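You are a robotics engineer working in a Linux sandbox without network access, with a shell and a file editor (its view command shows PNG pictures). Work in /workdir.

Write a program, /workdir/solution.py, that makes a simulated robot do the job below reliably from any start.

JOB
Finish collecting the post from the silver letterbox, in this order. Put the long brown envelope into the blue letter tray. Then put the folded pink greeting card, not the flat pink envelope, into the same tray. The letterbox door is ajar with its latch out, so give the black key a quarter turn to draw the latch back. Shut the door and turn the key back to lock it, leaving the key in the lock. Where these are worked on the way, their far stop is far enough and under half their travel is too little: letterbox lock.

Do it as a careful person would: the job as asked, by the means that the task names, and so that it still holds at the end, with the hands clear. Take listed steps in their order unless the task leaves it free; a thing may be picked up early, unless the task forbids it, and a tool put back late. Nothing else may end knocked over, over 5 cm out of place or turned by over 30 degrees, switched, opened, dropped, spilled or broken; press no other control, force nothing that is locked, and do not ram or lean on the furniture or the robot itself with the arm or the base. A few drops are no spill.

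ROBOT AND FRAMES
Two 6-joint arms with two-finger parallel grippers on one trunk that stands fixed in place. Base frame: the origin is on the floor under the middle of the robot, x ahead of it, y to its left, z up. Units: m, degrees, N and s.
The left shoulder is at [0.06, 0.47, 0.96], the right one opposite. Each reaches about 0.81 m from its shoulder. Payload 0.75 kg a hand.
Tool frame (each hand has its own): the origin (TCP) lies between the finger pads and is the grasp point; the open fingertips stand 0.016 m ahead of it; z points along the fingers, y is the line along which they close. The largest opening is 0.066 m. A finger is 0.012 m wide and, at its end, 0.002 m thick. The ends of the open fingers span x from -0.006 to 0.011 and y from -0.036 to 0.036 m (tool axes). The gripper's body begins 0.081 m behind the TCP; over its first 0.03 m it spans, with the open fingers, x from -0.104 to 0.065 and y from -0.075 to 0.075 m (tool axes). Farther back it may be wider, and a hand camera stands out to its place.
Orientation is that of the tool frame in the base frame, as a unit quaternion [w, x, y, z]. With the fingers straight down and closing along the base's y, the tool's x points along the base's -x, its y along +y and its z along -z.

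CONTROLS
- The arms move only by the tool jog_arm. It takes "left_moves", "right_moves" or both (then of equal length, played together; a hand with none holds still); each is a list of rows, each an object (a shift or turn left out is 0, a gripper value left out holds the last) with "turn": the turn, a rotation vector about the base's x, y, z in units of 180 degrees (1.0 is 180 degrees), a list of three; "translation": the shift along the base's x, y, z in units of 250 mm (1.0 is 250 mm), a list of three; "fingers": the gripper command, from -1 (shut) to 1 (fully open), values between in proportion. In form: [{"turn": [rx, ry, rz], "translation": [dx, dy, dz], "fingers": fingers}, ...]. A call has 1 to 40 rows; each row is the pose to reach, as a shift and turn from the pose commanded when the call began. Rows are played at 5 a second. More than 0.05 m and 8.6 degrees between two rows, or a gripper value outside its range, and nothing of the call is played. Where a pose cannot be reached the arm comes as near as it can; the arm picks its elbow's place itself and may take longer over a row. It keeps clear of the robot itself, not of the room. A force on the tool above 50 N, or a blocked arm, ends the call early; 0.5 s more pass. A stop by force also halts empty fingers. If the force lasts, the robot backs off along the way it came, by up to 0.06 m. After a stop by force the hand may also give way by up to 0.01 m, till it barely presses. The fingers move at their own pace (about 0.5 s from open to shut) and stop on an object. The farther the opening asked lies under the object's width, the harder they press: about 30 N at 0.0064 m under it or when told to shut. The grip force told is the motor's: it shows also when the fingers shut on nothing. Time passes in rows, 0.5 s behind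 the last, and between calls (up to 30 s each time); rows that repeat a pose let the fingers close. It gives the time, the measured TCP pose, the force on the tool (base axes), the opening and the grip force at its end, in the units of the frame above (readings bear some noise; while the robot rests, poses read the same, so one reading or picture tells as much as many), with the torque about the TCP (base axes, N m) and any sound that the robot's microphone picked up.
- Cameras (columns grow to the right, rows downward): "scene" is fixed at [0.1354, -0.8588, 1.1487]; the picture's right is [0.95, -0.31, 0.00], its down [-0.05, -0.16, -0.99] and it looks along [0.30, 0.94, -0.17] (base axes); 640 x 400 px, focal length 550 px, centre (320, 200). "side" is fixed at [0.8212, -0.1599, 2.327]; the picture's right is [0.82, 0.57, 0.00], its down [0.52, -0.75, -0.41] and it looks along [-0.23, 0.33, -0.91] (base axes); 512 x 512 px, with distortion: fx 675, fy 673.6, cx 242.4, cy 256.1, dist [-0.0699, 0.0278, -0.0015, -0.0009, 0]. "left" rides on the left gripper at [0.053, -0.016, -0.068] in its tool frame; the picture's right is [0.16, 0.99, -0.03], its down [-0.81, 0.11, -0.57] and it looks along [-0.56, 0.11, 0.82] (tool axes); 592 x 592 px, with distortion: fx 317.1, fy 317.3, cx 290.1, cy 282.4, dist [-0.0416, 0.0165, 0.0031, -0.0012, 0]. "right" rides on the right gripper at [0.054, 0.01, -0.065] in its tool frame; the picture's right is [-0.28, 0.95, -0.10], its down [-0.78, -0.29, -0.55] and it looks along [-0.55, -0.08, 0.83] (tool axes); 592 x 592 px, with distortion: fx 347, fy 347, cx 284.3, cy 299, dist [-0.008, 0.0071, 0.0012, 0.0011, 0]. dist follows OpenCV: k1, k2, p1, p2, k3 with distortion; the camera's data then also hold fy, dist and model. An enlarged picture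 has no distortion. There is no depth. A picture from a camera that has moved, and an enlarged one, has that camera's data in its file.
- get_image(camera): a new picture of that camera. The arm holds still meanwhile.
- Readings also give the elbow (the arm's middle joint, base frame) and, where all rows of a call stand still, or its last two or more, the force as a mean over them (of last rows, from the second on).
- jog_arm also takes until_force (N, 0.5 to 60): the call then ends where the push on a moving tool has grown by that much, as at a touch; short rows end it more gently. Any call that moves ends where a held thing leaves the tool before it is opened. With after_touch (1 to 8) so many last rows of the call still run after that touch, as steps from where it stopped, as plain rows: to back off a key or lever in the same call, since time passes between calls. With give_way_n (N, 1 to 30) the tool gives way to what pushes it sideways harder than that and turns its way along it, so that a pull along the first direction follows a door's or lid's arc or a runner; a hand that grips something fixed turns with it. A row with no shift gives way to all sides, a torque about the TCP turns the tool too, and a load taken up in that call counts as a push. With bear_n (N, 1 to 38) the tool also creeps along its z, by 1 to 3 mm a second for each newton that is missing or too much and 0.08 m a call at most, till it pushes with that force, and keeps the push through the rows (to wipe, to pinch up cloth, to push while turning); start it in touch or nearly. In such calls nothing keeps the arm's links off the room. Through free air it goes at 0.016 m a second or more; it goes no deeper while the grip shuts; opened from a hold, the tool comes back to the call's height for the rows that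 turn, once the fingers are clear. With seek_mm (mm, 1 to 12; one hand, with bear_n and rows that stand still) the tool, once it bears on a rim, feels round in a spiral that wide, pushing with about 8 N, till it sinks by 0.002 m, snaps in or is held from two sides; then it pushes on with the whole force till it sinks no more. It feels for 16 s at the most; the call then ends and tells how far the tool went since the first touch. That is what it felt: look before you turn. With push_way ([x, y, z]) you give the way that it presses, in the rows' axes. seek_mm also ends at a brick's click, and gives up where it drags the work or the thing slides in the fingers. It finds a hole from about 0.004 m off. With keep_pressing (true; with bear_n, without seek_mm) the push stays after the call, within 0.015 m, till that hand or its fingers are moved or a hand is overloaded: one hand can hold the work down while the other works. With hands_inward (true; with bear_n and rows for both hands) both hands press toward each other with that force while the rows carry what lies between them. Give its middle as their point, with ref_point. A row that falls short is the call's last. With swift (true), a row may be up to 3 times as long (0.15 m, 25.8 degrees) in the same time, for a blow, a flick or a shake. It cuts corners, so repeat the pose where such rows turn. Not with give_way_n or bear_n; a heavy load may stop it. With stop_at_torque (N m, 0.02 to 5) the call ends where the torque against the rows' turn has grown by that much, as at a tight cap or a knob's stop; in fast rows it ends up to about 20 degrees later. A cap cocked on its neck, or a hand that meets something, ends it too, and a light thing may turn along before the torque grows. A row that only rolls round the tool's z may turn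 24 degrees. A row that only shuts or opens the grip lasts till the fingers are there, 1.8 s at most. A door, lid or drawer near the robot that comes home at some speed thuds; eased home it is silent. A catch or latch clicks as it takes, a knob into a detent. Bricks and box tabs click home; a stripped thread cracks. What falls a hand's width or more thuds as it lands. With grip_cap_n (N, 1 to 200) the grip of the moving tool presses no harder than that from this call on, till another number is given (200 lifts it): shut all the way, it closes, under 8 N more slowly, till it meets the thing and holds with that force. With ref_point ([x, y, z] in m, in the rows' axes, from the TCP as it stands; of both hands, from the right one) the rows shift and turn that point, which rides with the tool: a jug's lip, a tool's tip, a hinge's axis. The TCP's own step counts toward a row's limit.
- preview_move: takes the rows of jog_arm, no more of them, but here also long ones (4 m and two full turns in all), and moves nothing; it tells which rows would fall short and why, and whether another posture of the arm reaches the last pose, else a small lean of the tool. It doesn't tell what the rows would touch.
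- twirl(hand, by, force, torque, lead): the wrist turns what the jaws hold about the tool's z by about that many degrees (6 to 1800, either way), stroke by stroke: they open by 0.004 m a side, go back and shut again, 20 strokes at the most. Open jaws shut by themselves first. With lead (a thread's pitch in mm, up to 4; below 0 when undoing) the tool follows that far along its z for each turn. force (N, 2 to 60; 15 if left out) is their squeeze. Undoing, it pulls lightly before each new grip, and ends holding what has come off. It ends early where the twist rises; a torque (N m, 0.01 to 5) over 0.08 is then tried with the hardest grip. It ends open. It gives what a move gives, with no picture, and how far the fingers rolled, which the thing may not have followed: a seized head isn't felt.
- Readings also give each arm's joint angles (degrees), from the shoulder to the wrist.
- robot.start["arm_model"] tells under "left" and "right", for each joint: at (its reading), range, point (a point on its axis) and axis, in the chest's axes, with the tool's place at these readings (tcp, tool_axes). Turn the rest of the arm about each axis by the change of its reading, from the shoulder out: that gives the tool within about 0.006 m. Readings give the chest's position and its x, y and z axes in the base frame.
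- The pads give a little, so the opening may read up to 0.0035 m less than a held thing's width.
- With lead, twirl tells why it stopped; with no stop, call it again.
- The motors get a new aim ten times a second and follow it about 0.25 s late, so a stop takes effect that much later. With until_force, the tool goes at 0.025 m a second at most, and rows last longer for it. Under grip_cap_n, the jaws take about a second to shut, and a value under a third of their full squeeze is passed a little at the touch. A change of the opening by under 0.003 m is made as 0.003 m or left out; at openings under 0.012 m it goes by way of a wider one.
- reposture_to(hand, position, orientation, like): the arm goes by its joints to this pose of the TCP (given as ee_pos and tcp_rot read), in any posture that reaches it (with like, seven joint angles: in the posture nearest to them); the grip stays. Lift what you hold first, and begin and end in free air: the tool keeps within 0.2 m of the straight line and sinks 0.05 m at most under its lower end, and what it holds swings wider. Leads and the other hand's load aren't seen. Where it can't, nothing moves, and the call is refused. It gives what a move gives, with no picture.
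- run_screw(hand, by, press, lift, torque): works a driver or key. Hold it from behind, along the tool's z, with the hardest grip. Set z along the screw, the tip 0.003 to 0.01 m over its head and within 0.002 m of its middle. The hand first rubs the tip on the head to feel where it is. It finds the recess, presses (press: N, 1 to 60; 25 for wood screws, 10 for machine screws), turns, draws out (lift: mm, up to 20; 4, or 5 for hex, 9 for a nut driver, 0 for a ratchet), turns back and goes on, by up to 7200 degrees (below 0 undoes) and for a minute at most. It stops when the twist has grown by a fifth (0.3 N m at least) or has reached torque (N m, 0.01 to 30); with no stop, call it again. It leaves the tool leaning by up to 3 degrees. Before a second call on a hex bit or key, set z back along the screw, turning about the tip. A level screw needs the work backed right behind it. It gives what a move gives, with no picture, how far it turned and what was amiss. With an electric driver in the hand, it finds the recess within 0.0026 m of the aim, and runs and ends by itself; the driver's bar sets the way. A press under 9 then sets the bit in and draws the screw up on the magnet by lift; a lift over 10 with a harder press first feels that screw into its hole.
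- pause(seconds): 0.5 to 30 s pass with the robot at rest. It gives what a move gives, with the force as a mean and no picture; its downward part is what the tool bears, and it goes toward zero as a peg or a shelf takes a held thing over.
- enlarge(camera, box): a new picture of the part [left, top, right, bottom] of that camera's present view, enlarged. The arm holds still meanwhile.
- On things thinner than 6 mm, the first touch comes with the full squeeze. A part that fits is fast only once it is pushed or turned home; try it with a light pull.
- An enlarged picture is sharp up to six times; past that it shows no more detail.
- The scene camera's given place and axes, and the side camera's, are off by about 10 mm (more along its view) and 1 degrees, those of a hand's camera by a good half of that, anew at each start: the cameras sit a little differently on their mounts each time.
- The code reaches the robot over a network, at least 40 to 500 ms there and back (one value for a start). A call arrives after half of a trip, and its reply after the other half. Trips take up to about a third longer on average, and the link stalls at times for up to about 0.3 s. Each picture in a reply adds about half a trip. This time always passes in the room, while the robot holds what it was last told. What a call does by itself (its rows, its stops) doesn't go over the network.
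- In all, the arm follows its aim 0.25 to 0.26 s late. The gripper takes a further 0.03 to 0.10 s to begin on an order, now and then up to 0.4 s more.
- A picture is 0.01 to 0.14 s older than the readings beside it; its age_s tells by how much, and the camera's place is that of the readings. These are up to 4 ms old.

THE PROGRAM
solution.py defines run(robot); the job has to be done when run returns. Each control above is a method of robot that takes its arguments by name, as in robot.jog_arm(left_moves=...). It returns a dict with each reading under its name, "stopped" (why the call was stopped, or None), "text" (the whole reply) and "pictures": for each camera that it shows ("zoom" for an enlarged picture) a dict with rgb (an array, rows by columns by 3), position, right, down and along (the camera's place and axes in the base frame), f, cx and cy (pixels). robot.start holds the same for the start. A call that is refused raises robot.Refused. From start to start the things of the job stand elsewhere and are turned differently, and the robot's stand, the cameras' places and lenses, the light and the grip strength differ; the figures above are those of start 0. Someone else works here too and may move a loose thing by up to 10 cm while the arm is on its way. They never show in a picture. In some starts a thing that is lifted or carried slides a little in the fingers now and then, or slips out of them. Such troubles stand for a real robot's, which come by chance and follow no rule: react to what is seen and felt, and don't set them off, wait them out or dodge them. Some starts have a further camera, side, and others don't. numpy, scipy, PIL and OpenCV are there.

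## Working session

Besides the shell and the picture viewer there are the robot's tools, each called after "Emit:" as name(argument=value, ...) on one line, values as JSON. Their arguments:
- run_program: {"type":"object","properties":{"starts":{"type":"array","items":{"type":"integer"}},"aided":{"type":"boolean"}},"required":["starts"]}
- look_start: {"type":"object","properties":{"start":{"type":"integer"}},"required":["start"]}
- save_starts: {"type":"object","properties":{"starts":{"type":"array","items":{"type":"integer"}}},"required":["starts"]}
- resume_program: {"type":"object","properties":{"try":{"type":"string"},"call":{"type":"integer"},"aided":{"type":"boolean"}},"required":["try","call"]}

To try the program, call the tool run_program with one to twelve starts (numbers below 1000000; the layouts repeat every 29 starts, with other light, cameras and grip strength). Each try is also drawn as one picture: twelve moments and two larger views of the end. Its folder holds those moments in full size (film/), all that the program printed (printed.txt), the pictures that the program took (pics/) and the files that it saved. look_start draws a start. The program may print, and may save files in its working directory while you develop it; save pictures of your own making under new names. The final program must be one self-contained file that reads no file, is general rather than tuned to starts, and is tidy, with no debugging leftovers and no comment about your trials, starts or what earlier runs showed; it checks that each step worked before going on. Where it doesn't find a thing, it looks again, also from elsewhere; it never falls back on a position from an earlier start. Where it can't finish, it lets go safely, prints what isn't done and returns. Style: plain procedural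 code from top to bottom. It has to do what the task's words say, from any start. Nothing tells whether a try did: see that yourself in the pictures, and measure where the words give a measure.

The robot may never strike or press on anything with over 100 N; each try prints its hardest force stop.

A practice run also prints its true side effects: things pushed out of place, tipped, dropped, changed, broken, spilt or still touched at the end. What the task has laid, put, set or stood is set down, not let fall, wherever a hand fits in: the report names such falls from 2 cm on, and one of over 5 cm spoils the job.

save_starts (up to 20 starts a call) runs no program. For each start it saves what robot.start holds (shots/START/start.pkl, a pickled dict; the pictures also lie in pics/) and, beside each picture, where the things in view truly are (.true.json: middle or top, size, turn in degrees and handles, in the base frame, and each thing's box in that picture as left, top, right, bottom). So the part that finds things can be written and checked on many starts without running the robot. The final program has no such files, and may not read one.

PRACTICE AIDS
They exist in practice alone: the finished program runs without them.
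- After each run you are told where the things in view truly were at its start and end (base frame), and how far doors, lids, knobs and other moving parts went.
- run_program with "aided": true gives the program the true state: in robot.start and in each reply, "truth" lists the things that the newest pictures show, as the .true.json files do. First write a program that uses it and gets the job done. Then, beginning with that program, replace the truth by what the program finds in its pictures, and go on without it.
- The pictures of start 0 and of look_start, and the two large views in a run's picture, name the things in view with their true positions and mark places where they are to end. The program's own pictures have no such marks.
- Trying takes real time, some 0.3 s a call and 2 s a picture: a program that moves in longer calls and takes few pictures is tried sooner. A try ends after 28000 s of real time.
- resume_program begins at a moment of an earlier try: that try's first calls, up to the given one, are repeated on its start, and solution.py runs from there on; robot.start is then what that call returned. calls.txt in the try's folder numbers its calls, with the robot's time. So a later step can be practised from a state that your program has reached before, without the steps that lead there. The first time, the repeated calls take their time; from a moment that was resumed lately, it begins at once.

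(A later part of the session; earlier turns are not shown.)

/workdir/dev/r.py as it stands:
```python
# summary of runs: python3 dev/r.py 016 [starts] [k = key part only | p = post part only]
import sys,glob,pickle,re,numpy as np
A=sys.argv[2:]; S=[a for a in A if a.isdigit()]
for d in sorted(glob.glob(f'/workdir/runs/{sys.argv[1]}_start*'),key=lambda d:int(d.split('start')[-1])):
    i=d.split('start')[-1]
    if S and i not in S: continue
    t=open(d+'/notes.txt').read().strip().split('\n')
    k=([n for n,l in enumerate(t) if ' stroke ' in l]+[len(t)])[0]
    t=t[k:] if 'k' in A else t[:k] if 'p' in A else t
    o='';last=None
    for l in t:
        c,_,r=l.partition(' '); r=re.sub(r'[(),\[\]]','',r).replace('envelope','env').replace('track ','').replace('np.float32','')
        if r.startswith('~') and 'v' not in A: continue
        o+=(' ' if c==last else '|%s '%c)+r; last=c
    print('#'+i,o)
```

View /workdir/runs/091_start6163/film.png

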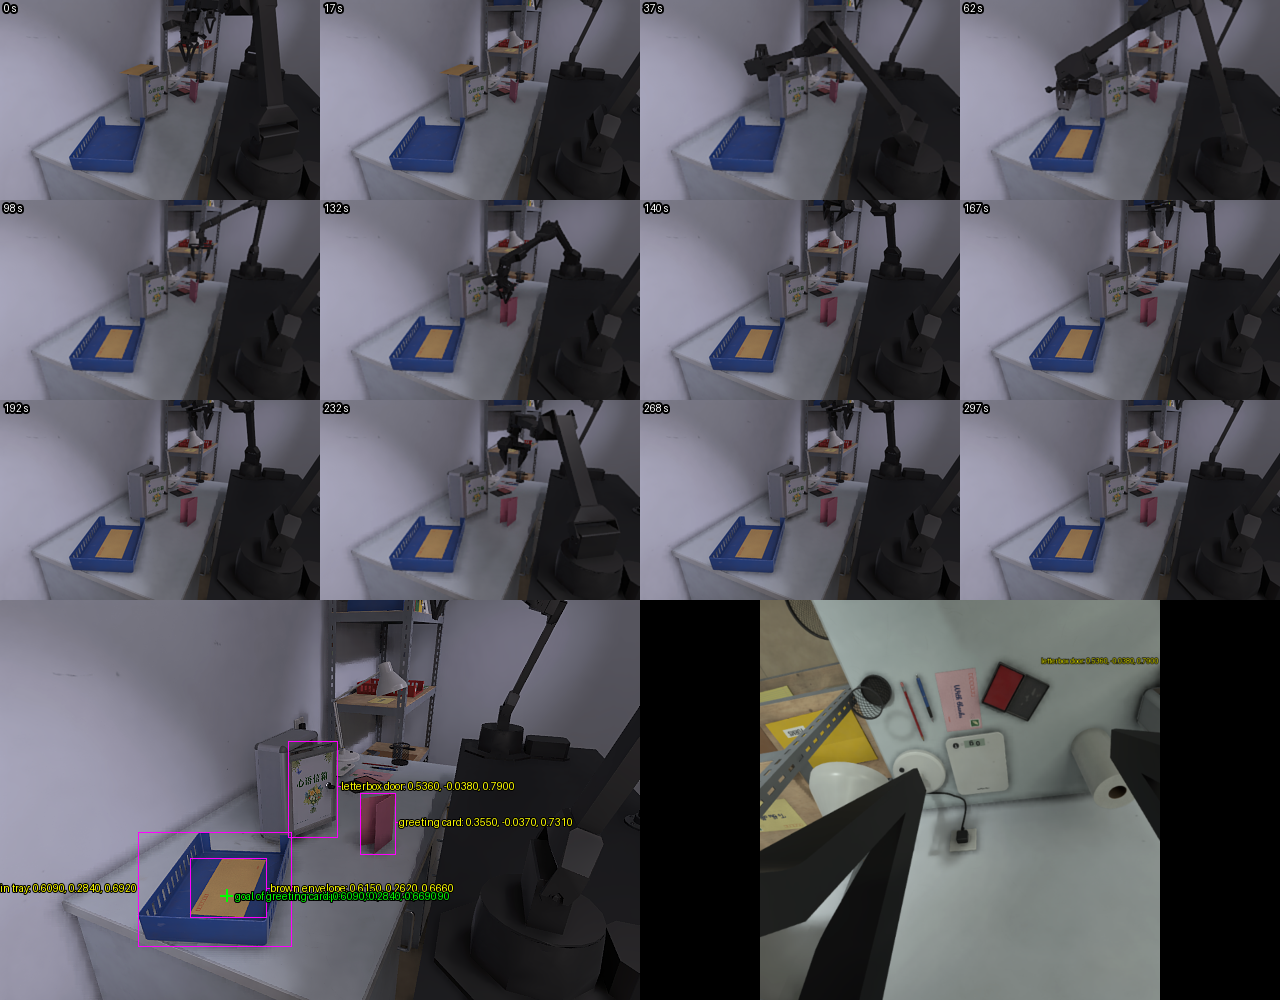

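View /workdir/runs/091_start6155/film.png

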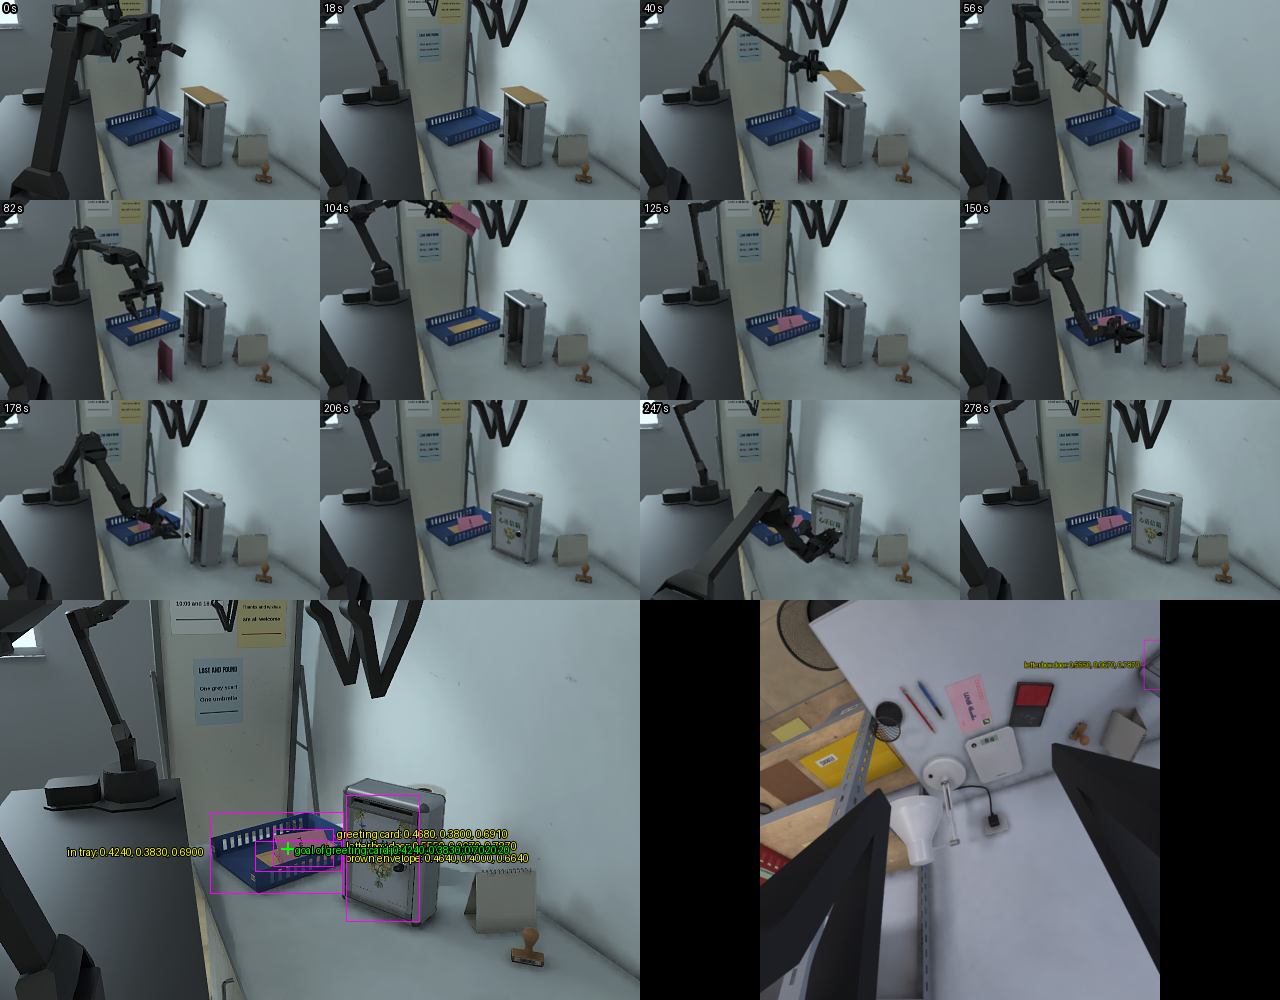

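```bash
cd /workdir
wc -l src/*; cat src/p7_lock.py
```

```text
  308 src/p1_arm.py
  129 src/p2_shapes.py
  331 src/p3_see.py
  132 src/p4_things.py
  348 src/p5_plan.py
  288 src/p6_post.py
  245 src/p7_lock.py
   30 src/p9_run.py
 1811 total


# ---------------------------------------------------------------- the lock

LATCH_OUT, LATCH_IN = 0, 90  # the lock's two stops
WORKING_ANGLES = {LATCH_IN: (16, 12, 20), LATCH_OUT: (-1.2,)}  # the door's, for turning to each stop
STIFF_PRY = 14  # a lock that twists the bow this far between the fingers is stiff


def ajar():
    return wrap(heading(scene["box"][:, 0]) - heading(scene["door"][:, 0]))


def box_behind(door, angle):
    """The box's pose if its door stands ajar by that angle."""
    return door @ shift(*scene["scale"] * DOOR_HINGE) @ turn(Z, angle) @ shift(*-scene["scale"] * BOX_HINGE)


def expect_door(door, angle):
    suppose("door", door)
    scene["box"] = box_behind(scene["door"], angle)


def observe_door(view):
    """Learn the door's place from a view. Returns its pose as that view shows it, or None."""
    angle = ajar()
    for guess in door_guesses(view, scene["door"]):
        door, match, quality = find_door(view, guess)
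        note("door", round(quality, 2), six(scene["door"], door))
        if quality > 0.63:
            expect_door(door, angle)
            learn({"view": view, "name": "door", "match": match, "pose": door})
            place_view(view)
            return find_door(view, scene["door"])[0]
    return None


def observe_box(view, door):
    """Learn the box's heading: that along which the lines on its top run. Returns whether they show."""
    light = np.log(view["smooth"].mean(axis=2) + 15)
    hidden = np.float32(view["blind"] | grow(silhouette(view, door, [scene["scale"] * box_corners(*DOOR_EXTENT)]), 3))
    x, y = np.meshgrid(np.arange(-0.1, 0.07, 0.001), np.linspace(-0.08, 0.08, 50))
    top = scene["scale"] * np.stack([x, y, 0 * x + BOX_HALF[2]], axis=-1)
    angles, scores = np.arange(-6, 60, 0.5), []
    for angle in angles:
        pixels = project(view, apply(box_behind(door, angle), top))
        slopes = np.clip(np.gradient(sample(light, pixels), axis=1), -0.08, 0.08) * (sample(hidden, pixels, 1.0) == 0)
        scores.append(np.sum(slopes.mean(axis=0) ** 2))
    note("BOX", angles[np.argmax(scores)], "%.1f" % (max(scores) / np.median(scores)), state())
    if max(scores) < 2.7 * np.median(scores):
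        return False
    scene["box"] = box_behind(scene["door"], angles[np.argmax(scores)])
    return True


def observe_key(view, door):
    """Learn the key's twist from its dark bow. Returns whether the bow shows in front of the lock."""
    rim = ring(BOW_RADIUS, 20)
    bow = scene["scale"] * (KEY_BOW + np.vstack([rim + [0, 0, side * BOW_THICKNESS / 2] for side in (-1, 1)]))
    middle = apply(door, bow.mean(axis=0))
    zoom = 3000 * np.linalg.norm(middle - view["pose"][:3, 3]) / view["lens"][0, 0]
    warp = np.diag([zoom, zoom, 1])
    warp[:2, 2] = 80 - zoom * project(view, middle)
    dark = cv2.warpAffine(-brightness(view), warp[:2], (160, 160), borderMode=cv2.BORDER_REPLICATE)
    crop = dict(view, lens=warp @ view["lens"], rgb=dark)
    scores = {}
    for twist in range(-30, 121, 3):
        shape = np.float32(silhouette(crop, door @ turn(X, twist), [bow]))[3:-3, 3:-3]
        shape -= cv2.GaussianBlur(shape, (0, 0), 6)
        scores[twist] = cv2.matchTemplate(dark, shape, cv2.TM_CCORR).max() / (np.linalg.norm(shape) + 1e-6)
    key["twist"] = max(scores, key=scores.get)
    note("KEY", key["twist"], round(max(scores.values())), state())
    return scores[key["twist"]] > 8


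def look_at_letterbox(robot, plan):
    """Look down on the letterbox with the hand of a plan. Returns whether it was found."""
    hand = plan["hand"]
    park(robot, OTHER[hand])
    corners = apply(scene["box"], scene["scale"] * box_corners((-0.09, -0.09, -0.07), (0.03, 0.09, 0.14)))
    found = False
    for posture, eye in ((plan["joints"][0], (-0.27, 0, 0.27)), (overlooking(hand, corners[0]), (-0.27, 0, 0.3)),
                         (overlooking(hand, corners[0]), (-0.35, -0.08, 0.33))):
        travel(robot, hand, viewpoint(open_views[hand], corners, posture, eye=apply(scene["box"], eye)),
               opening=FULL_OPENING)
        view = take_view(robot, hand)
        door = observe_door(view)
        found |= door is not None
        if door is not None and observe_box(view, door):
            break
    return found


def look_at_key(robot, hand):
    """Look at door and key from close by. Returns the door's pose as seen, or None."""
    view = take_view(robot, hand)
    door = observe_door(view)
    if door is None or not observe_key(view, door):
        return None
    return shift(*door[:3, 3]) @ turn(Z, heading(scene["door"][:, 0]))


def push_door(robot, plan):
    """Swing the door by pushing it with the fingertips."""
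    hand, pushed = plan["hand"], swung(scene["door"], plan["swing"])
    before = scene["door"] @ shift(-0.03) @ plan["grip"]
    note("push", hand, round(plan["cost"], 1), plan["index"])
    if travel(robot, hand, plan["joints"][0], opening=0.0) and settle(robot, hand, before, 0.004):
        glide(robot, hand, pushed @ plan["grip"], 0.004)
        expect_door(pushed, ajar() - plan["swing"])
        glide(robot, hand, before, 0.006)


def pry_angle(hand, thickness):
    """How far the hand is twisted against the bow, by how far the bow has pried the fingers open."""
    return np.interp(arms[hand]["opening"] - thickness, (0, 0.001, 0.003, 0.007, 0.012), (0, 13, 19, 32, 44))


def let_go(robot, hand):
    """Open the fingers round the key.

    Near the locked position the key is free to rattle out, so the upper finger beds it in its slot.
    """
    if key["twist"] < 20:
        held = arms[hand]["pose"]
        for opening, lower in ((0.0, 0.005), (0.005, 0.0055), (0.0085, 0.0065)):
            glide(robot, hand, shift(z=-lower) @ held, 0.004, opening)
        glide(robot, hand, held, 0.0007)


def twist_to(robot, plan, twist, lags, swing=0.0):
    """Twist the pinched key, swinging the door meanwhile. Returns whether the move ran to its end.

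    The move is brisk, because the letterbox creeps about for as long as a stiff lock rocks it.
    """
    hand, door, lean = plan["hand"], scene["door"], plan["lean"]
    arm = arms[hand]
    start = key["twist"] + difference(key_pose(door, key["twist"], lean), arm["pose"])[1] @ door[:3, 0]
    span, key["twist"] = abs(twist - start), twist
    poses = np.array([key_pose(swung(door, part * swing), start + part * (twist - start), lean,
                               lag=np.interp(part * span, (0, min(span, 50)), lags))
                      for part in np.linspace(0, 1, int(span / 7) + 2)])
    poses[:, :3, 3] += arm["pose"][:3, 3] - poses[0, :3, 3]
    path = np.unwrap(joints_for(hand, poses, np.sign(arm["joints"][4])), period=360, axis=0)
    return follow(robot, hand, arm["joints"] + path[1:] - path[0], swift=True)


def twist_key(robot, plan, stop):
    """Turn the pinched key to a stop, unless it jams, and untwist. Returns whether it got there."""
    hand, way = plan["hand"], np.sign(stop - 45)
    thickness, pry = arms[hand]["opening"], 0
    lack = way * (stop - key["twist"]) + KEY_PLAY + key.get("pry", 0)  # what the lock still has to turn
    step = 150 if key.get("pry", 0) > STIFF_PRY else 52
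    while True:
        step = min(step, lack + 5, way * (plan["reach"] - key["twist"]))
        pressing = min(step / 60, 1.5) if stop == LATCH_OUT and lack > 35 else 0  # till the latch is behind the frame
        if not twist_to(robot, plan, key["twist"] + way * step, (way * pry, way * key.get("pry", 0)), pressing):
            return False
        pry = pry_angle(hand, thickness)
        note("t%.0f w%.1f" % (key["twist"], arms[hand]["opening"] * 1000), state())
        lack = way * (stop - key["twist"]) + KEY_PLAY + key.setdefault("pry", pry)
        if lack < -2 or pry > max(key["pry"] + 7, STIFF_PRY) or way * (plan["reach"] - key["twist"]) < 1:
            break
        step = 150 if key["pry"] > STIFF_PRY else 20
    if twist_to(robot, plan, stop if lack < 4 else key["twist"] - way * (KEY_PLAY + pry), (way * pry, 0)):
        let_go(robot, hand)
    return lack < 4


def stroke(robot, plan, door, stop):
    """Pinch the key, swing the door by it as planned, turn it and let go. Returns if it met the stop."""
    hand, lean, turned = plan["hand"], plan["lean"], False
    key["twist"] += plan["lead"]  # as the closing fingers will turn it
    set_opening(robot, hand, 0.035)
    if settle(robot, hand, key_pose(door, key["twist"], lean), 0.001):
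        set_opening(robot, hand, 0.0)
        note("held", arms[hand]["opening"], 1000 * key["aside"])
        if 0.002 < arms[hand]["opening"] < 0.008:
            door = swung(door, plan["swing"])
            expect_door(door, max(0, ajar() - plan["swing"]))
            if glide(robot, hand, key_pose(door, key["twist"], lean), 0.004):
                turned = twist_key(robot, plan, stop)
        else:  # the fingers met short of the bow, or on the lock's bezel behind it
            key["ahead"] += 0.003 * np.sign(arms[hand]["opening"] - BOW_THICKNESS)
        loose = np.interp(arms[hand]["opening"], (0.002, 0.003, 0.012, 0.02), (0.016, 0.025, 0.025, 0.035))
        set_opening(robot, hand, loose)
    glide(robot, hand, arms[hand]["pose"] @ shift(z=-KEY_READY), 0.006)
    set_opening(robot, hand, FULL_OPENING)
    return turned


def plan_turning(stop):
    """The next move towards having the lock at a stop and the door as that needs: a stroke or a push."""
    door, angles = scene["door"], WORKING_ANGLES[stop]
    goal = stop + np.sign(stop - 45) * (KEY_PLAY + key.get("pry", 28) + 10)
    plans = [plan_stroke(door, max(0, ajar() - angle), key["twist"], goal) for angle in angles]
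    plan = min(plans, key=lambda plan: plan["cost"] - 0.6 * (plan is plans[0]))
    note("stroke", plan["hand"], tuple(map(tuple, plan["lean"].tolist())), round(plan["reach"]), round(plan["cost"], 1), "ajar", round(ajar(), 1), "lead", plan["lead"])
    swing = ajar() - max(0, min(angles) - 2)
    if swing > 7 and plan["cost"] > PUSH_COST + plan_stroke(swung(door, swing), 0, key["twist"], goal)["cost"]:
        return plan_push(door, swing)
    return plan


def turn_key(robot, stop):
    """Turn the key to a stop, with the door swung as that needs. Returns whether it is seen to stand there."""
    exactly = stop == LATCH_OUT
    for _ in range(8):
        if not look_at_letterbox(robot, plan_turning(stop)):
            return False
        plan = plan_turning(stop)
        hand, planned = plan["hand"], key["twist"]
        if plan["cost"] >= IMPOSSIBLE:
            return False
        park(robot, OTHER[hand])
        if "grip" in plan:
            push_door(robot, plan)
        elif travel(robot, hand, plan["joints"][0], opening=FULL_OPENING):
            settle(robot, hand, key_pose(scene["door"], planned + plan["lead"], plan["lean"], KEY_READY), 0.003)
            door = look_at_key(robot, hand)
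            if door is not None and abs(key["twist"] - planned) < 20:
                turned = stroke(robot, plan, door, stop)
                door = look_at_key(robot, hand)
                if door is not None:
                    slide = apply(inverse(arms[hand]["pose"]) @ door, scene["scale"] * KEY_BOW)[0]
                    note("s%.0f/1" % (1000 * slide))
                    short = abs(key["twist"] - stop)
                    if turned and exactly and 7 < short < 13:  # one more stroke, which goes that much further
                        key["pry"] += short
                        exactly = False
                    elif turned and short < 13:
                        return True
                    key["aside"] = np.clip(key["aside"] + 0.001 * np.sign(slide) * (abs(slide) > 0.008), -0.002, 0.001)
    return False


def lock_letterbox(robot):
    """Draw the latch back, shut the door and lock it. Returns whether it is seen shut with the key in."""
    for _ in range(2):
        if not (turn_key(robot, LATCH_IN) and turn_key(robot, LATCH_OUT)
                and look_at_letterbox(robot, plan_turning(LATCH_OUT))):
            return False
        if ajar() < 4:
            return True
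    return False
```

```bash
cd /workdir && sh dev/b.sh && cat dev/b.sh dev/f.sh dev/a69.py
```

```text
cd /workdir; cat src/p*.py "$@" dev/x.py > solution.py; python3 -c "import solution"
# final build: no notes, no wrapper
cd /workdir; cat src/p*.py | grep -v '^ *note(' > solution.py; python3 -c "import solution"; grep -n 'note(\|six(\|state(\|ks(' solution.py | grep -v 'landmarks(\|def nudge'; awk 'length>120{print FILENAME": "FNR": "length}' solution.py; wc -l solution.py
# door turn per stroke beyond what was planned, by lean
import glob,re,sys,collections,numpy as np
S=[]
for f in sorted(glob.glob('/workdir/runs/0*_start*/notes.txt')):
    d=f.split('/')[-2]; run,i=d[:3],int(d.split('start')[-1])
    if run<sys.argv[1] or run in('065','068'): continue
    cur=None
    for l in open(f):
        m=re.match(r'(\d+) stroke (\w+) (\(.*\)) (-?\d+) ([\d.]+) ajar (\S+)',l)
        if m: plan=m
        m=re.match(r'\d+ KEY (-?\d+)',l)
        if m: k=int(m[1])
        if re.match(r'\d+ held',l): cur=dict(run=run,i=i,lean=eval(plan[3]),reach=int(plan[4]),cost=float(plan[5]),k=k,w=0,call=l.split()[0])
        m=re.match(r'\d+ t-?\d+ w([\d.]+)',l)
        if m and cur: cur['w']=max(cur['w'],float(m[1]))
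        m=re.match(r'\d+ door ([\d.]+) (\[.*\])',l)
        if m and cur and float(m[1])>.63: cur['yaw']=eval(m[2])[5]; S.append(cur); cur=None
G=collections.defaultdict(list)
for s in S: G[(s['reach']<s['k'],s['lean'][1])].append(s)
for k,g in sorted(G.items()):
    y=[s['yaw'] for s in g]
    print('lock' if k[0] else 'open',k[1],len(g),np.percentile(y,[0,10,50,90,100]).round().tolist(),[(s['i']%29,s['yaw']) for s in g] if len(g)<25 else '')
for s in S:
    if abs(s['yaw'])>=7: print(s['run'],s['i'],s['i']%29,s['call'],s['lean'],s['k'],s['reach'],s['w'],s['yaw'])
```

Emit:
run_program(starts=[6153,6155,6163,6146], aided=true)

```text
start 6153: the program ran to its end; ended at 385 s after 179 calls; force stops 0; side effects: none; picture: runs/092_start6153/film.png
truly, at the start (base frame, m): brown envelope middle [0.66, 0.052, 0.965], turned -87.0 degrees; in tray middle [0.394, 0.347, 0.715], turned -154.0 degrees; greeting card middle [0.489, -0.204, 0.755], turned 130.0 degrees; letterbox lock middle [0.556, -0.035, 0.821], turned to 0.0 degrees (shut 0.0, open 90.0); letterbox door middle [0.574, 0.027, 0.816], turned to 25.0 degrees (shut 0.0, open 112.0); black key middle [0.545, -0.022, 0.821], turned -22.0 degrees
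truly, at the end (base frame, m): brown envelope middle [0.399, 0.352, 0.688], turned -79.0 degrees; in tray middle [0.393, 0.347, 0.715], turned -154.0 degrees; greeting card middle [0.38, 0.336, 0.716], turned 7.0 degrees; letterbox lock middle [0.642, -0.035, 0.821], turned to 0.3 degrees (shut 0.0, open 90.0); letterbox door middle [0.624, 0.027, 0.816], turned to -0.0 degrees (shut 0.0, open 112.0)
truly, parts that move: letterbox lock turns from 0 (shut) to 90 (open) degrees: 0 at the start, 0 to 90 on the way, 0.3 at the end; letterbox door turns from 0 (shut) to 112 (open) degrees: 25 at the start, -0 to 25.2 on the way, -0 at the end

start 6155: the program ran to its end; ended at 267 s after 138 calls; force stops 0; side effects: none; picture: runs/092_start6155/film.png
truly, at the start (base frame, m): brown envelope middle [0.617, 0.094, 0.929], turned -85.0 degrees; in tray middle [0.424, 0.383, 0.69], turned -68.0 degrees; greeting card middle [0.399, -0.038, 0.728], turned -110.0 degrees; letterbox lock middle [0.521, 0.008, 0.792], turned to 0.0 degrees (shut 0.0, open 90.0); letterbox door middle [0.536, 0.068, 0.787], turned to 25.0 degrees (shut 0.0, open 112.0); black key middle [0.51, 0.019, 0.791], turned -20.0 degrees; letterbox middle [0.611, 0.068, 0.795], turned -85.0 degrees
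truly, at the end (base frame, m): brown envelope middle [0.465, 0.401, 0.664], turned 21.0 degrees; in tray middle [0.424, 0.383, 0.69], turned -68.0 degrees; greeting card middle [0.469, 0.382, 0.691], turned 99.0 degrees; letterbox lock middle [0.598, 0.004, 0.792], turned to 0.0 degrees (shut 0.0, open 90.0); letterbox door middle [0.573, 0.061, 0.787], turned to 0.2 degrees (shut 0.0, open 112.0)
truly, parts that move: letterbox lock turns from 0 (shut) to 90 (open) degrees: 0 at the start, 0 to 90 on the way, 0 at the end; letterbox door turns from 0 (shut) to 112 (open) degrees: 25 at the start, -0 to 25 on the way, 0.2 at the end; cabinet door turns from 0 (shut) to 115 (open) degrees: 0 at the start, 0 to 0 on the way, 0 at the end

start 6163: the program ran to its end; ended at 339 s after 151 calls; force stops 0; side effects: none; picture: runs/092_start6163/film.png
truly, at the start (base frame, m): brown envelope middle [0.622, -0.025, 0.935], turned -94.0 degrees; in tray middle [0.609, 0.284, 0.692], turned 17.0 degrees; greeting card middle [0.394, -0.35, 0.731], turned -87.0 degrees; letterbox lock middle [0.512, -0.096, 0.795], turned to 0.0 degrees (shut 0.0, open 90.0); letterbox door middle [0.536, -0.038, 0.79], turned to 25.0 degrees (shut 0.0, open 112.0); black key middle [0.502, -0.082, 0.795], turned -29.0 degrees; letterbox middle [0.611, -0.051, 0.798], turned -94.0 degrees
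truly, at the end (base frame, m): brown envelope middle [0.617, 0.265, 0.666], turned -73.0 degrees; in tray middle [0.609, 0.284, 0.692], turned 17.0 degrees; greeting card middle [0.639, 0.252, 0.692], turned -142.0 degrees; letterbox lock middle [0.575, -0.117, 0.795], turned to 0.1 degrees (shut 0.0, open 90.0); letterbox door middle [0.562, -0.056, 0.79], turned to 0.0 degrees (shut 0.0, open 112.0)
truly, parts that move: letterbox lock turns from 0 (shut) to 90 (open) degrees: 0 at the start, 0 to 76.8 on the way, 0.1 at the end; letterbox door turns from 0 (shut) to 112 (open) degrees: 25 at the start, -0 to 25 on the way, 0 at the end; letter scale tare button slides from 0 (shut) to 2 (open) mm: -0 at the start, -0 to -0 on the way, -0 at the end

start 6146: the program ran to its end; ended at 321 s after 133 calls; force stops 0; side effects: none; picture: runs/092_start6146/film.png
truly, at the start (base frame, m): brown envelope middle [0.448, 0.499, 0.957], turned -46.0 degrees; in tray middle [0.153, 0.638, 0.71], turned 79.0 degrees; greeting card middle [0.493, 0.233, 0.75], turned 78.0 degrees; letterbox lock middle [0.426, 0.368, 0.815], turned to 0.0 degrees (shut 0.0, open 90.0); letterbox door middle [0.4, 0.425, 0.81], turned to 25.0 degrees (shut 0.0, open 112.0); black key middle [0.41, 0.37, 0.815], turned 19.0 degrees; letterbox middle [0.46, 0.473, 0.818], turned -46.0 degrees; kitchen roll middle [0.478, 0.655, 0.781], turned -168.0 degrees
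truly, at the end (base frame, m): brown envelope middle [0.141, 0.693, 0.684], turned -14.0 degrees; in tray middle [0.153, 0.638, 0.71], turned 79.0 degrees; greeting card middle [0.147, 0.629, 0.711], turned 102.0 degrees; letterbox lock middle [0.488, 0.403, 0.815], turned to 0.0 degrees (shut 0.0, open 90.0); letterbox door middle [0.437, 0.442, 0.81], turned to 0.0 degrees (shut 0.0, open 112.0); letterbox middle [0.467, 0.473, 0.818], turned -44.0 degrees
truly, parts that move: letterbox lock turns from 0 (shut) to 90 (open) degrees: 0 at the start, 0 to 90 on the way, 0 at the end; letterbox door turns from 0 (shut) to 112 (open) degrees: 25 at the start, -0 to 25 on the way, 0 at the end
```

```bash
cd /workdir && cat src/p6_post.py
```

```text
# ---------------------------------------------------------------- finding things

CLEARLY, FAINTLY = 0.78, 0.25  # scores of sightings


def lookout(hand, inward=0):
    """Posture with the hand high up and looking down, turned that far towards the other arm."""
    waist = turn(Z, -inward if hand == "left" else inward)
    return joints_for(hand, shift(*SHOULDER[hand]) @ waist @ shift(0.25, 0, 0.28) @ pointing(0, 82, 0), 1)


def overlooking(hand, place):
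    return np.r_[heading(place - SHOULDER[hand]), lookout(hand)[1:]]


def park(robot, hand):
    if np.abs(arms[hand]["joints"] - lookout(hand)).max() > 5:
        travel(robot, hand, lookout(hand))


def fixed_views(robot):
    return [take_view(robot, camera) for camera in robot.start["pictures"] if camera not in HANDS]


def get_ready(robot):
    """Raise both arms, survey the workplace and calibrate the cameras."""
    take_readings(robot.start)
    believe(belief["mean"])
    for hand in HANDS:
        survey.append(make_view(robot.start["pictures"][hand], hand))
        reset_aim(robot, hand)
        for inward in (50, 0):
            raised = np.r_[arms[hand]["joints"][0], lookout(hand)[1:]]
            follow(robot, hand, [raised, lookout(hand, inward)], opening=FULL_OPENING)
            survey.append(take_view(robot, hand))
        calibrate_mount(survey[-3:])
        open_views[hand] = survey[-1]
    survey.extend(fixed_views(robot))
    for camera in robot.start["pictures"]:
        calibrate_colours([view for view in survey if view["camera"] == camera])


def view_of_place(robot, place, aside=0.0):
    """A view down on a place from the nearer hand."""
    hand = min(HANDS, key=lambda hand: np.linalg.norm(place - SHOULDER[hand]))
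    facing = shift(*place) @ turn(Z, heading(place - SHOULDER[hand]))
    eye = apply(facing, [-0.1, aside, 1.27 - place[2]])
    posture = viewpoint(open_views[hand], apply(facing, ring(0.17)), overlooking(hand, place), eye=eye)
    park(robot, OTHER[hand])
    travel(robot, hand, posture, opening=FULL_OPENING)
    return take_view(robot, hand)


def find(robot, names, views, place=None):
    """Find a thing that has one of several shapes: in the views, near a place, or all around.

    Returns the name of its shape, or None.
    """
    doubt = max(0.015, np.sqrt(belief["covariance"][1, 1]))
    sweep = list(itertools.product((50, 0, -45, -90, 80), HANDS))
    found, visited = [], []
    for _ in range(16):
        for view, name in itertools.product(views, names):
            place_view(view)
            found += sightings(view, name, scene["desk"] + scene["scale"] * LEVELS.get(name, 0), doubt)
        group = consensus(found)
        note("group", [(each["name"][0], each["view"]["camera"][:2], round(each["score"], 2)) for each in group])
        if len(group) > 1 and group[0]["score"] > 0.82:
            break
        place = group[0]["pose"][:3, 3] if group else place
        visits = 3 if place is None else sum(np.linalg.norm(place - each) < 0.15 for each in visited)
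        if visits < (3 if group else 1):
            visited.append(place)
            views = [view_of_place(robot, place, (0, 0.2, -0.2)[visits])]
        elif sweep:
            inward, hand = sweep.pop(0)
            travel(robot, hand, lookout(hand, inward), opening=FULL_OPENING)
            views = [take_view(robot, hand)]
        else:
            break
    for name in names:
        scene.pop(name, None)
    if not group or group[0]["score"] < 0.7:
        return None
    name = group[0]["name"]
    suppose(name, group[0]["pose"])
    for each in group:
        alike = track(each["view"], name, shift(*each["pose"][:3, 3]) @ turn(Z, heading(scene[name][:, 0])))
        if alike and alike["score"] > 0.85 * group[0]["score"]:
            learn(alike)
    return name


def place_letterbox():
    """Guess where the letterbox and its door are from the envelope that lies on it."""
    flipped = 180 * (scene["envelope"][0, 0] < 0)
    scene["box"] = scene["envelope"] @ turn(Z, flipped) @ shift(*scene["scale"] * BOX_UNDER_ENVELOPE)
    shut = scene["box"] @ shift(*scene["scale"] * (BOX_HINGE - DOOR_HINGE))
    suppose("door", swung(shut, -AJAR))


def blank_out(view, name):
    """The view with whatever has a thing's colour counted as hiding what is behind it."""
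    hidden = grow(colour_mask(view, name, shaded=True), 5)
    return dict(view, screened=view["screened"] | hidden, blind=view["blind"] | hidden)


def observe(view, name, least=CLEARLY):
    """Learn a thing's place from a view, be it where it was expected or not. Returns if it is clearly seen.

    A poorer sighting, down to the least score, still tells where to look next.
    """
    tracked = track(view, name, scene[name])
    note("track", name, tracked and (round(tracked["agreement"], 2), round(tracked["score"], 2), six(scene[name], tracked["pose"])))
    if tracked and tracked["agreement"] > 0.6 and learn(tracked):
        return True
    found = sightings(view, name, scene[name][2, 3], 0.015, shaded=True) + [tracked] * bool(tracked)
    best = max(found, key=lambda each: each["score"], default=None)
    note("look", name, best and (round(best["score"], 2), six(scene[name], best["pose"])))
    if best is None or best["score"] < least:
        return False
    suppose(name, best["pose"])
    return learn(best) and best["score"] >= CLEARLY


def landmarks(name):
    """Points along a thing's edges."""
    edges = [np.linspace(part, np.roll(part, 1, axis=0), 3, endpoint=False) for part in parts_of(name)]
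    return apply(scene[name], np.concatenate(edges, axis=1).reshape(-1, 3))


def near(pose, other, distance, degrees):
    move, spin = difference(pose, other)
    return np.linalg.norm(move) < distance and np.linalg.norm(spin) < degrees


# ---------------------------------------------------------------- the post

def shows_at_pads(view, name, tool):
    """Whether a thing's colour shows just ahead of the fingertips of a tool pose."""
    ahead = silhouette(view, tool, [box_corners((-0.03, -0.015, 0.005), (0.02, 0.015, 0.08))])
    note("shows", int(colour_mask(view, name, shaded=True)[ahead].sum()))
    return colour_mask(view, name, shaded=True)[ahead].sum() > 200


def pick(robot, name, plan):
    """Look at a thing from ever closer, pinch it and lift it. Returns whether it is held."""
    hand, expected, poses = plan["hand"], scene[name], grips_for(name)[0][plan["grip"]]
    park(robot, OTHER[hand])
    overview = viewpoint(open_views[hand], landmarks(name), plan["joints"][0])
    if not (travel(robot, hand, overview, opening=FULL_OPENING)
            and observe(take_view(robot, hand), name) and near(scene[name], expected, 0.03, 15)
            and follow(robot, hand, straight_path(hand, plan["joints"][0], scene[name] @ poses[0])[-1:])):
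        return False
    view = take_view(robot, hand)
    if not ((observe(view, name) or shows_at_pads(view, name, scene[name] @ poses[2]))
            and near(scene[name], expected, 0.04, 20)):
        return False
    look, ready, pinching, lifted = scene[name] @ poses
    opening = 0.036 if name == "card" else 0.042  # one finger has to fit between the card's leaves
    if glide(robot, hand, ready, opening=opening) and settle(robot, hand, ready, 0.004):
        settle(robot, hand, pinching, 0.003)
        set_opening(robot, hand, 0.0)
        if name != "envelope":  # the stiff card is squeezed out of a hard pinch
            set_opening(robot, hand, 0.0, GENTLE_SQUEEZE)
        glide(robot, hand, lifted)
        if arms[hand]["slipped"]:
            return False
        tool = arms[hand]["pose"]
        if near(tool, lifted, 0.045, 20) and shows_at_pads(take_view(robot, hand), name, tool):
            return True
        glide(robot, hand, shift(z=0.004) @ pinching, 0.008)
        set_opening(robot, hand, 0.03)
    glide(robot, hand, [ready, look])
    return False


def set_down(robot, hand, name, grip, place):
    """Set a held thing down as it stood before, but at that place.

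    The card would buckle if it were pressed down, so it slides the last bit between loose fingers.
    """
    poses, sheets, _ = grips_for(name)
    look, ready, pinching, _ = shift(z=0.002) @ place @ poses[grip]
    above = rate_grips(hand, name, place @ poses[[grip]], 0.0)[1][0, 3]
    if travel(robot, hand, above, load_balls(name, sheets[grip]), (name,)):
        settle(robot, hand, shift(z=0.033) @ pinching, 0.004)
        if not arms[hand]["slipped"]:
            glide(robot, hand, shift(z=0.01) @ pinching, 0.006)
            glide(robot, hand, pinching, 0.002, opening=0.006)
            set_opening(robot, hand, 0.03)
            glide(robot, hand, [ready, look])


def confirm_tray(robot, view, name, load):
    """Look at the tray past a held thing, from where it shows best, until its place is sure."""
    hand = view["camera"]
    hover = arms[hand]["joints"]
    for roll in (0, 45, -45, 0):
        posture = viewpoint(view, landmarks("tray"), hover + [0, 0, 0, 0, 0, roll], load, (name,))
        if not travel(robot, hand, posture, load, (name,)):
            break
        if observe(blank_out(take_view(robot, hand), name), "tray", FAINTLY):
            return True
    return False


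def deliver(robot, name, hand, grip):
    """Lay a held thing in the tray, or else set it down for a better grip. Returns whether it was laid."""
    load = load_balls(name, grips_for(name)[1][grip])
    sure = False
    for _ in range(5):
        plan, expected = plan_laying(hand, name, grip), scene["tray"]
        note("lay", round(plan["cost"], 1))
        relay = plan_relay(hand, name, grip) if plan["cost"] > RELAY_COST + 1 else plan
        if relay["cost"] < min(plan["cost"] - 1, IMPOSSIBLE):
            set_down(robot, hand, name, grip, relay["place"])
            return False
        if plan["cost"] >= IMPOSSIBLE or not travel(robot, hand, plan["joints"][0], load, (name,)):
            break
        view = blank_out(take_view(robot, hand), name)
        if observe(blank_out(view, "envelope"), "tray") or sure:
            if near(scene["tray"], expected, 0.02, 6):
                lay(robot, hand, scene["tray"] @ inverse(expected) @ plan["poses"], plan["rest"])
                return True
        elif confirm_tray(robot, view, name, load):
            sure = True
        else:
            break
    if not arms[hand]["slipped"]:
        set_down(robot, hand, name, grip, scene[name])
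    return False


def lay(robot, hand, poses, rest):
    """Lower a held thing into the tray, let go and rise again.

    Loose fingers guide its edge down the rest of its way, as far as there is room for the hand.
    """
    hover, _, lying = poses
    if not (glide(robot, hand, poses) or arms[hand]["slipped"]):
        glide(robot, hand, lying)
    lower = shift(*np.outer(rest, np.linspace(0, 1, 8))) @ lying
    part = rate(hand, lower[:, None], obstacles(hand), np.linspace(4, 0, 8))[0].argmin()
    note("sink", part)
    if part and rest.any():
        glide(robot, hand, lower[part], 0.006, opening=0.007)
    set_opening(robot, hand, 0.04)
    clear = arms[hand]["pose"] @ shift(z=-0.045)
    glide(robot, hand, [clear, shift(z=0.08) @ clear, hover])


def lies_in_tray(robot, name):
    """Whether a thing's colour is seen to lie within the tray."""
    for aside in (0, 0.15):
        view = view_of_place(robot, scene["tray"][:3, 3], aside)
        observe(view, "tray")
        place_view(view)
        tray = grow(silhouette(view, scene["tray"], [np.vstack(parts_of("tray"))]), 8) & ~view["blind"]
        floor = silhouette(view, scene["tray"], parts_of("tray")[-1:])
        labels = cv2.connectedComponents(colour_mask(view, name, shaded=True))[1]
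        patch = (labels > 0) & np.isin(labels, labels[floor])
        note("in tray", round(patch[tray].mean(), 2), round((patch & tray).sum() / (patch.sum() + 1), 2))
        if (patch & tray).sum() > max(0.03 * tray.sum(), 0.7 * patch.sum()):
            return True
    return False


def put_in_tray(robot, names):
    """Bring a thing, in whichever of its shapes it is found, into the tray. Returns whether it is there."""
    name = next(name for name in names if name in scene)
    for _ in range(7):
        plan, place = plan_picking(name), scene[name][:3, 3]
        note("pick", name, plan["hand"], plan["grip"], round(plan["cost"], 1))
        if plan["cost"] >= IMPOSSIBLE:
            observe(view_of_place(robot, scene["tray"][:3, 3]), "tray", FAINTLY)
        elif pick(robot, name, plan):
            laid = deliver(robot, name, plan["hand"], plan["grip"])
            place = np.r_[arms[plan["hand"]]["pose"][:2, 3], place[2]]
            del scene[name]
            if laid and lies_in_tray(robot, name):
                return True
        name = find(robot, names, [view_of_place(robot, place, -0.1)] + fixed_views(robot), place)
        if name is None or near(shift(*scene[name][:3, 3]), shift(*scene["tray"][:3, 3]), 0.14, 1):
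            return lies_in_tray(robot, names[0])
    return False
```

```bash
cd /workdir && cp final_090.py solution.py; python3 dev/r.py 092 6155 k; echo; python3 dev/r.py 092 6153 k; echo; python3 dev/r.py 092 6163 k; echo; python3 dev/r.py 092 6163 p; cat dev/replay.py
```

```text
#6155 |62 stroke left 0 0 0 0 145 0.6 ajar 25.0 lead 0|65 door 0.91 2 -1 -4 0 0 0 chi1 BOX 25.5 5.7 L0.0 D25.0 stroke left 0 0 0 0 145 0.7 ajar 25.5 lead 0|69 door 0.88 2 2 -1 0 1 1 chi0 KEY 3 16 L0.0 D25.0|74 held 0.0042 0.0|76 t55 w4.6 L31.5 D14.9|77 t75 w4.6 L51.6 D14.7|78 t95 w4.9 L71.5 D14.9|79 t115 w4.9 L90.0 D14.8|85 door 0.88 -1 -1 0 0 1 0 chi0 KEY 90 14 L90.0 D14.7 s-2/1 stroke left -20 -20 0 -4 13 5.6 ajar 15.3 lead -0.0|88 door 0.91 1 1 -3 0 0 -1 chi1 BOX 14.5 6.1 L90.0 D14.7 stroke left -20 -26 0 0 0 4.3 ajar 14.5 lead -0.0|92 door 0.89 1 0 0 0 1 1 chi0 KEY 90 14 L90.0 D14.7|96 held 0.0042 0.0|98 t38 w4.9 L62.7 D0.0|99 t18 w4.9 L41.2 D0.0|100 t-0 w4.6 L23.1 D0.0|106 door 0.9 5 0 -1 0 1 8 chi0 KEY 24 10 L22.6 D0.2 s-2/1 stroke right 12 12 3 3 -32 5.3 ajar 1.1 lead -12.0|112 door 0.92 0 3 2 0 0 0 chi0 BOX 0.5 13.5 L22.6 D0.2 stroke right 12 12 3 3 -32 5.3 ajar 0.5 lead -12.0|116 door 0.82 -3 2 2 0 0 0 chi0 KEY 21 16 L22.6 D0.2|121 held 0.0042 0.0|123 t-27 w5.3 L-0.0 D0.2|133 door 0.87 3 -4 1 0 0 1 chi0 KEY 0 16 L0.0 D0.2 s4/1 stroke right 12 12 0 0 -32 1.4 ajar 0.1 lead -0.0|136 door 0.92 2 -1 -1 0 0 0 chi0 BOX 0.5 14.4 L0.0 D0.2|138 END None L0.0 D0.2 -3-1 t2

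#6153 |88 stroke left 0 0 0 0 145 0.8 ajar 25.0 lead 0|91 door 0.92 1 -1 -5 0 0 0 chi2 BOX 25.5 5.3 L0.0 D25.0 stroke left 0 0 0 0 145 0.9 ajar 25.5 lead 0|95 door 0.9 2 2 -1 0 0 1 chi0 KEY 0 17 L0.0 D25.0|98 held 0.0043 0.0|100 t52 w5.0 L24.2 D14.2 T2|101 t72 w4.7 L44.2 D13.6 T2|102 t92 w5.0 L64.4 D14.6 T1|103 t112 w5.0 L85.4 D15.4|104 t121 w5.6 L90.0 D15.2|110 door 0.88 -1 3 0 0 1 0 chi0 KEY 87 16 L90.0 D14.8 s-3/1 stroke right 6 -4 0 4 -36 4.1 ajar 15.5 lead -0.0|115 door 0.91 -2 2 -3 1 0 -1 chi2 BOX 15.0 5.9 L90.0 D14.8 stroke right 0 -10 3 3 -16 6.4 ajar 15.0 lead -0.0 push right 0.6 21|118 heard: thud|119 stroke right 6 0 0 4 -36 2.8 ajar 0.0 lead -0.0|122 door 0.91 4 0 -2 1 0 1 chi1 BOX 0.5 17.9 L90.0 D0.0 stroke right 6 0 0 4 -36 2.8 ajar 0.5 lead -0.0|126 door 0.9 -5 -1 -1 0 2 -1 chi0 KEY 90 15 L90.0 D0.0|136 held 0.0043 0.0|138 t38 w5.0 L65.1 D0.0|139 t18 w6.2 L52.3 D0.0|140 t-2 w9.0 L51.0 D0.0|146 door 0.86 10 0 -1 0 1 4 chi0 KEY 54 16 L50.9 D0.0 s-8/1 stroke right 0 0 0 0 -36 0.8 ajar 0.3 lead -0.0|149 door 0.91 5 0 0 1 -1 0 chi1 BOX 0.0 17.0 L50.9 D0.0 stroke right 0 0 0 0 -36 1.0 ajar 0.0 lead -0.0|154 door 0.9 -5 1 0 0 1 1 chi0 KEY 57 15 L50.9 D0.0|158 held 0.0043 0.0|160 t5 w5.3 L32.6 D0.0|161 t-15 w5.6 L14.0 D-0.0|162 t-31 w5.6 L-0.0 D0.0|172 door 0.86 4 1 -1 0 1 0 chi0 KEY 3 14 L0.3 D-0.0 s-4/1 stroke right 6 6 0 0 -36 0.8 ajar 0.1 lead -0.0|175 door 0.0 0 0 0 0 0 0 door 0.0 -55 15 0 0 0 -32 door 0.0 -30 5 0 0 0 -16 door 0.0 -40 10 0 0 0 -24 door 0.0 -15 0 0 0 0 -8 door 0.0 0 0 0 0 0 0 door 0.0 10 0 0 0 0 8|178 door 0.91 2 1 -1 1 0 0 chi1 BOX 0.0 25.1 L0.3 D-0.0|179 END None L0.3 D-0.0 -20 t2

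#6163 |99 stroke left -12 -12 0 0 113 2.3 ajar 25.0 lead 0|103 door 0.88 -9 5 -4 0 0 0 chi1 BOX 25.0 6.5 L0.0 D25.0 stroke left -12 -12 0 0 125 1.7 ajar 25.0 lead 0|109 door 0.9 7 -2 -3 0 1 1 chi1 KEY -3 15 L0.0 D25.0|113 held 0.0041 0.0|115 t49 w6.6 L14.5 D19.3|116 t125 w8.8 L76.8 D20.8|122 door 0.9 -6 -13 -1 0 1 0 chi0 KEY 78 13 L76.8 D20.8 s-6/1 stroke right -6 -6 0 0 -44 1.1 ajar 18.2 lead -0.0|127 door 0.89 -5 5 -2 0 0 0 chi0 BOX 21.0 5.4 L76.8 D20.8 stroke right -6 -6 0 0 -44 1.2 ajar 21.0 lead -0.0|132 door 0.87 -1 3 1 1 1 0 chi0 KEY 78 15 L76.8 D20.8|135 held 0.0041 0.0|136 heard: thud|137 t-40 w8.0 L-0.0 D0.2|147 door 0.88 5 -2 -1 1 0 4 chi0 KEY 0 14 L0.0 D0.0 s4/1 stroke right 0 0 0 0 -44 0.2 ajar -0.2 lead -0.0|150 door 0.89 1 -1 1 0 -1 -1 chi0 BOX 0.5 20.7 L0.0 D0.0|151 END None L0.1 D0.0 -20 t2

#6163 |7 mount 0.99|14 mount 0.97|16 group 'e' 'le' 0.97 'e' 'si' 0.95 'e' 'sc' 0.87 'e' 'ri' 0.86 'e' 'ri' 0.85 'e' 'le' 0.77 chi4 chi2 chi2 chi5 chi2 group 'c' 'ri' 0.99 'c' 'ri' 0.96 'c' 'sc' 0.95 'c' 'si' 0.85 'c' 'ri' 0.84 chi2 chi4 chi2 chi3 group 't' 'sc' 0.99 't' 'le' 0.97 't' 'le' 0.92 't' 'le' 0.92 't' 'si' 0.87 't' 'ri' 0.8 chi4 chi4 chi4 chi13 chi4 survey 0.964 0.664 pick env left 53 1.0|19 env 0.99 0.99 0 -16 2 1 0 0 chi9|22 env 0.99 0.99 1 -4 2 0 0 0 chi2|28 shows 7182 lay 0.6|32 tray 0.85 0.53 -2 -3 2 0 0 0 chi2|33 sink 2|39 tray 1.0 1.0 -4 -1 5 0 0 0 chi5 in tray 0.21 1.0 pick card right 14 3.4|43 card 0.84 0.84 -1 3 -3 1 1 0 chi3|46 card 0.88 0.81 1 3 -1 0 -1 0 chi2|53 shows 2230 lay 368.9|65 group 'c' 'sc' 0.99 'c' 'ri' 0.91 chi2 chi3 pick card left 65 0.4|69 card 0.55 0.55 1 1 10 1 -1 0 look card 0.55 0 1 4 1 -1 0|75 group 'c' 'sc' 0.99 'c' 'ri' 0.87 chi2 chi3 pick card left 65 0.4|79 card 0.66 0.66 3 0 0 -1 1 0 chi5|82 card 0.67 0.64 1 2 6 1 -1 0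 chi10|89 shows 4329 lay 0.4|93 tray 0.65 0.23 -3 1 4 0 0 0 chi0|94 sink 7|99 tray 1.0 1.0 -3 0 4 0 0 0 chi4 in tray 0.12 1.0
import lib
from lib import *
import json
run,i=sys.argv[1],int(sys.argv[2]); S=start(i); d=f'/workdir/runs/{run}_start{i}/pics/'
F=[f for f in sorted(glob.glob(d+'*.png')) if '/000_' not in f]; W,s,desk=true_world(i)
class R:
    start=S; Refused=KeyError
def follow(robot,hand,path,step=0,opening=None,swift=False):
    arms[hand]['read']=np.array(path[-1])-arms[hand]['offset']; set_offset(hand,arms[hand]['offset'])
    if opening is not None: arms[hand]['opening']=opening
    return True
def take_view(robot,c):
    f=F.pop(0); p=json.load(open(f[:-3]+'json')); p['rgb']=cv2.imread(f)[...,::-1]; assert c in f,(c,f)
    if c in HANDS:
        g=lambda p:np.r_[np.c_[np.transpose([p['right'],p['down'],p['along']]),p['position']],[[0,0,0,1]]]
        arms[c]['read']=joints_for(c,g(p)@inverse(g(S['pictures'][c]))@T0[c],np.sign(arms[c]['read'][4])); set_offset(c,arms[c]['offset'])
    if 'tray' in scene: print('  tray err',six(W['tray'],scene['tray']).round(),'scale %.3f/%.3f'%(scene['scale'],s),arms['left']['offset'].round(1))
    print(f[len(d):],arms[c]['read'].round() if c in HANDS else '')
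    if int(f[len(d):][:3])>int(sys.argv[3]): sys.exit()
    v=make_view(p,c); pickle.dump((v,scene,belief,mounts,casts,arms),open('/workdir/tmp/v%s.pkl'%f[len(d):][:3],'wb')); return v
take_readings(S); T0={h:tool_pose(h,arms[h]['read']) for h in HANDS}
lib.follow=follow; lib.take_view=take_view; lib.reset_aim=lambda *a:None
lib.set_opening=lambda r,h,o,*a:arms[h].update(opening=o)
lib.do_job(R)
```

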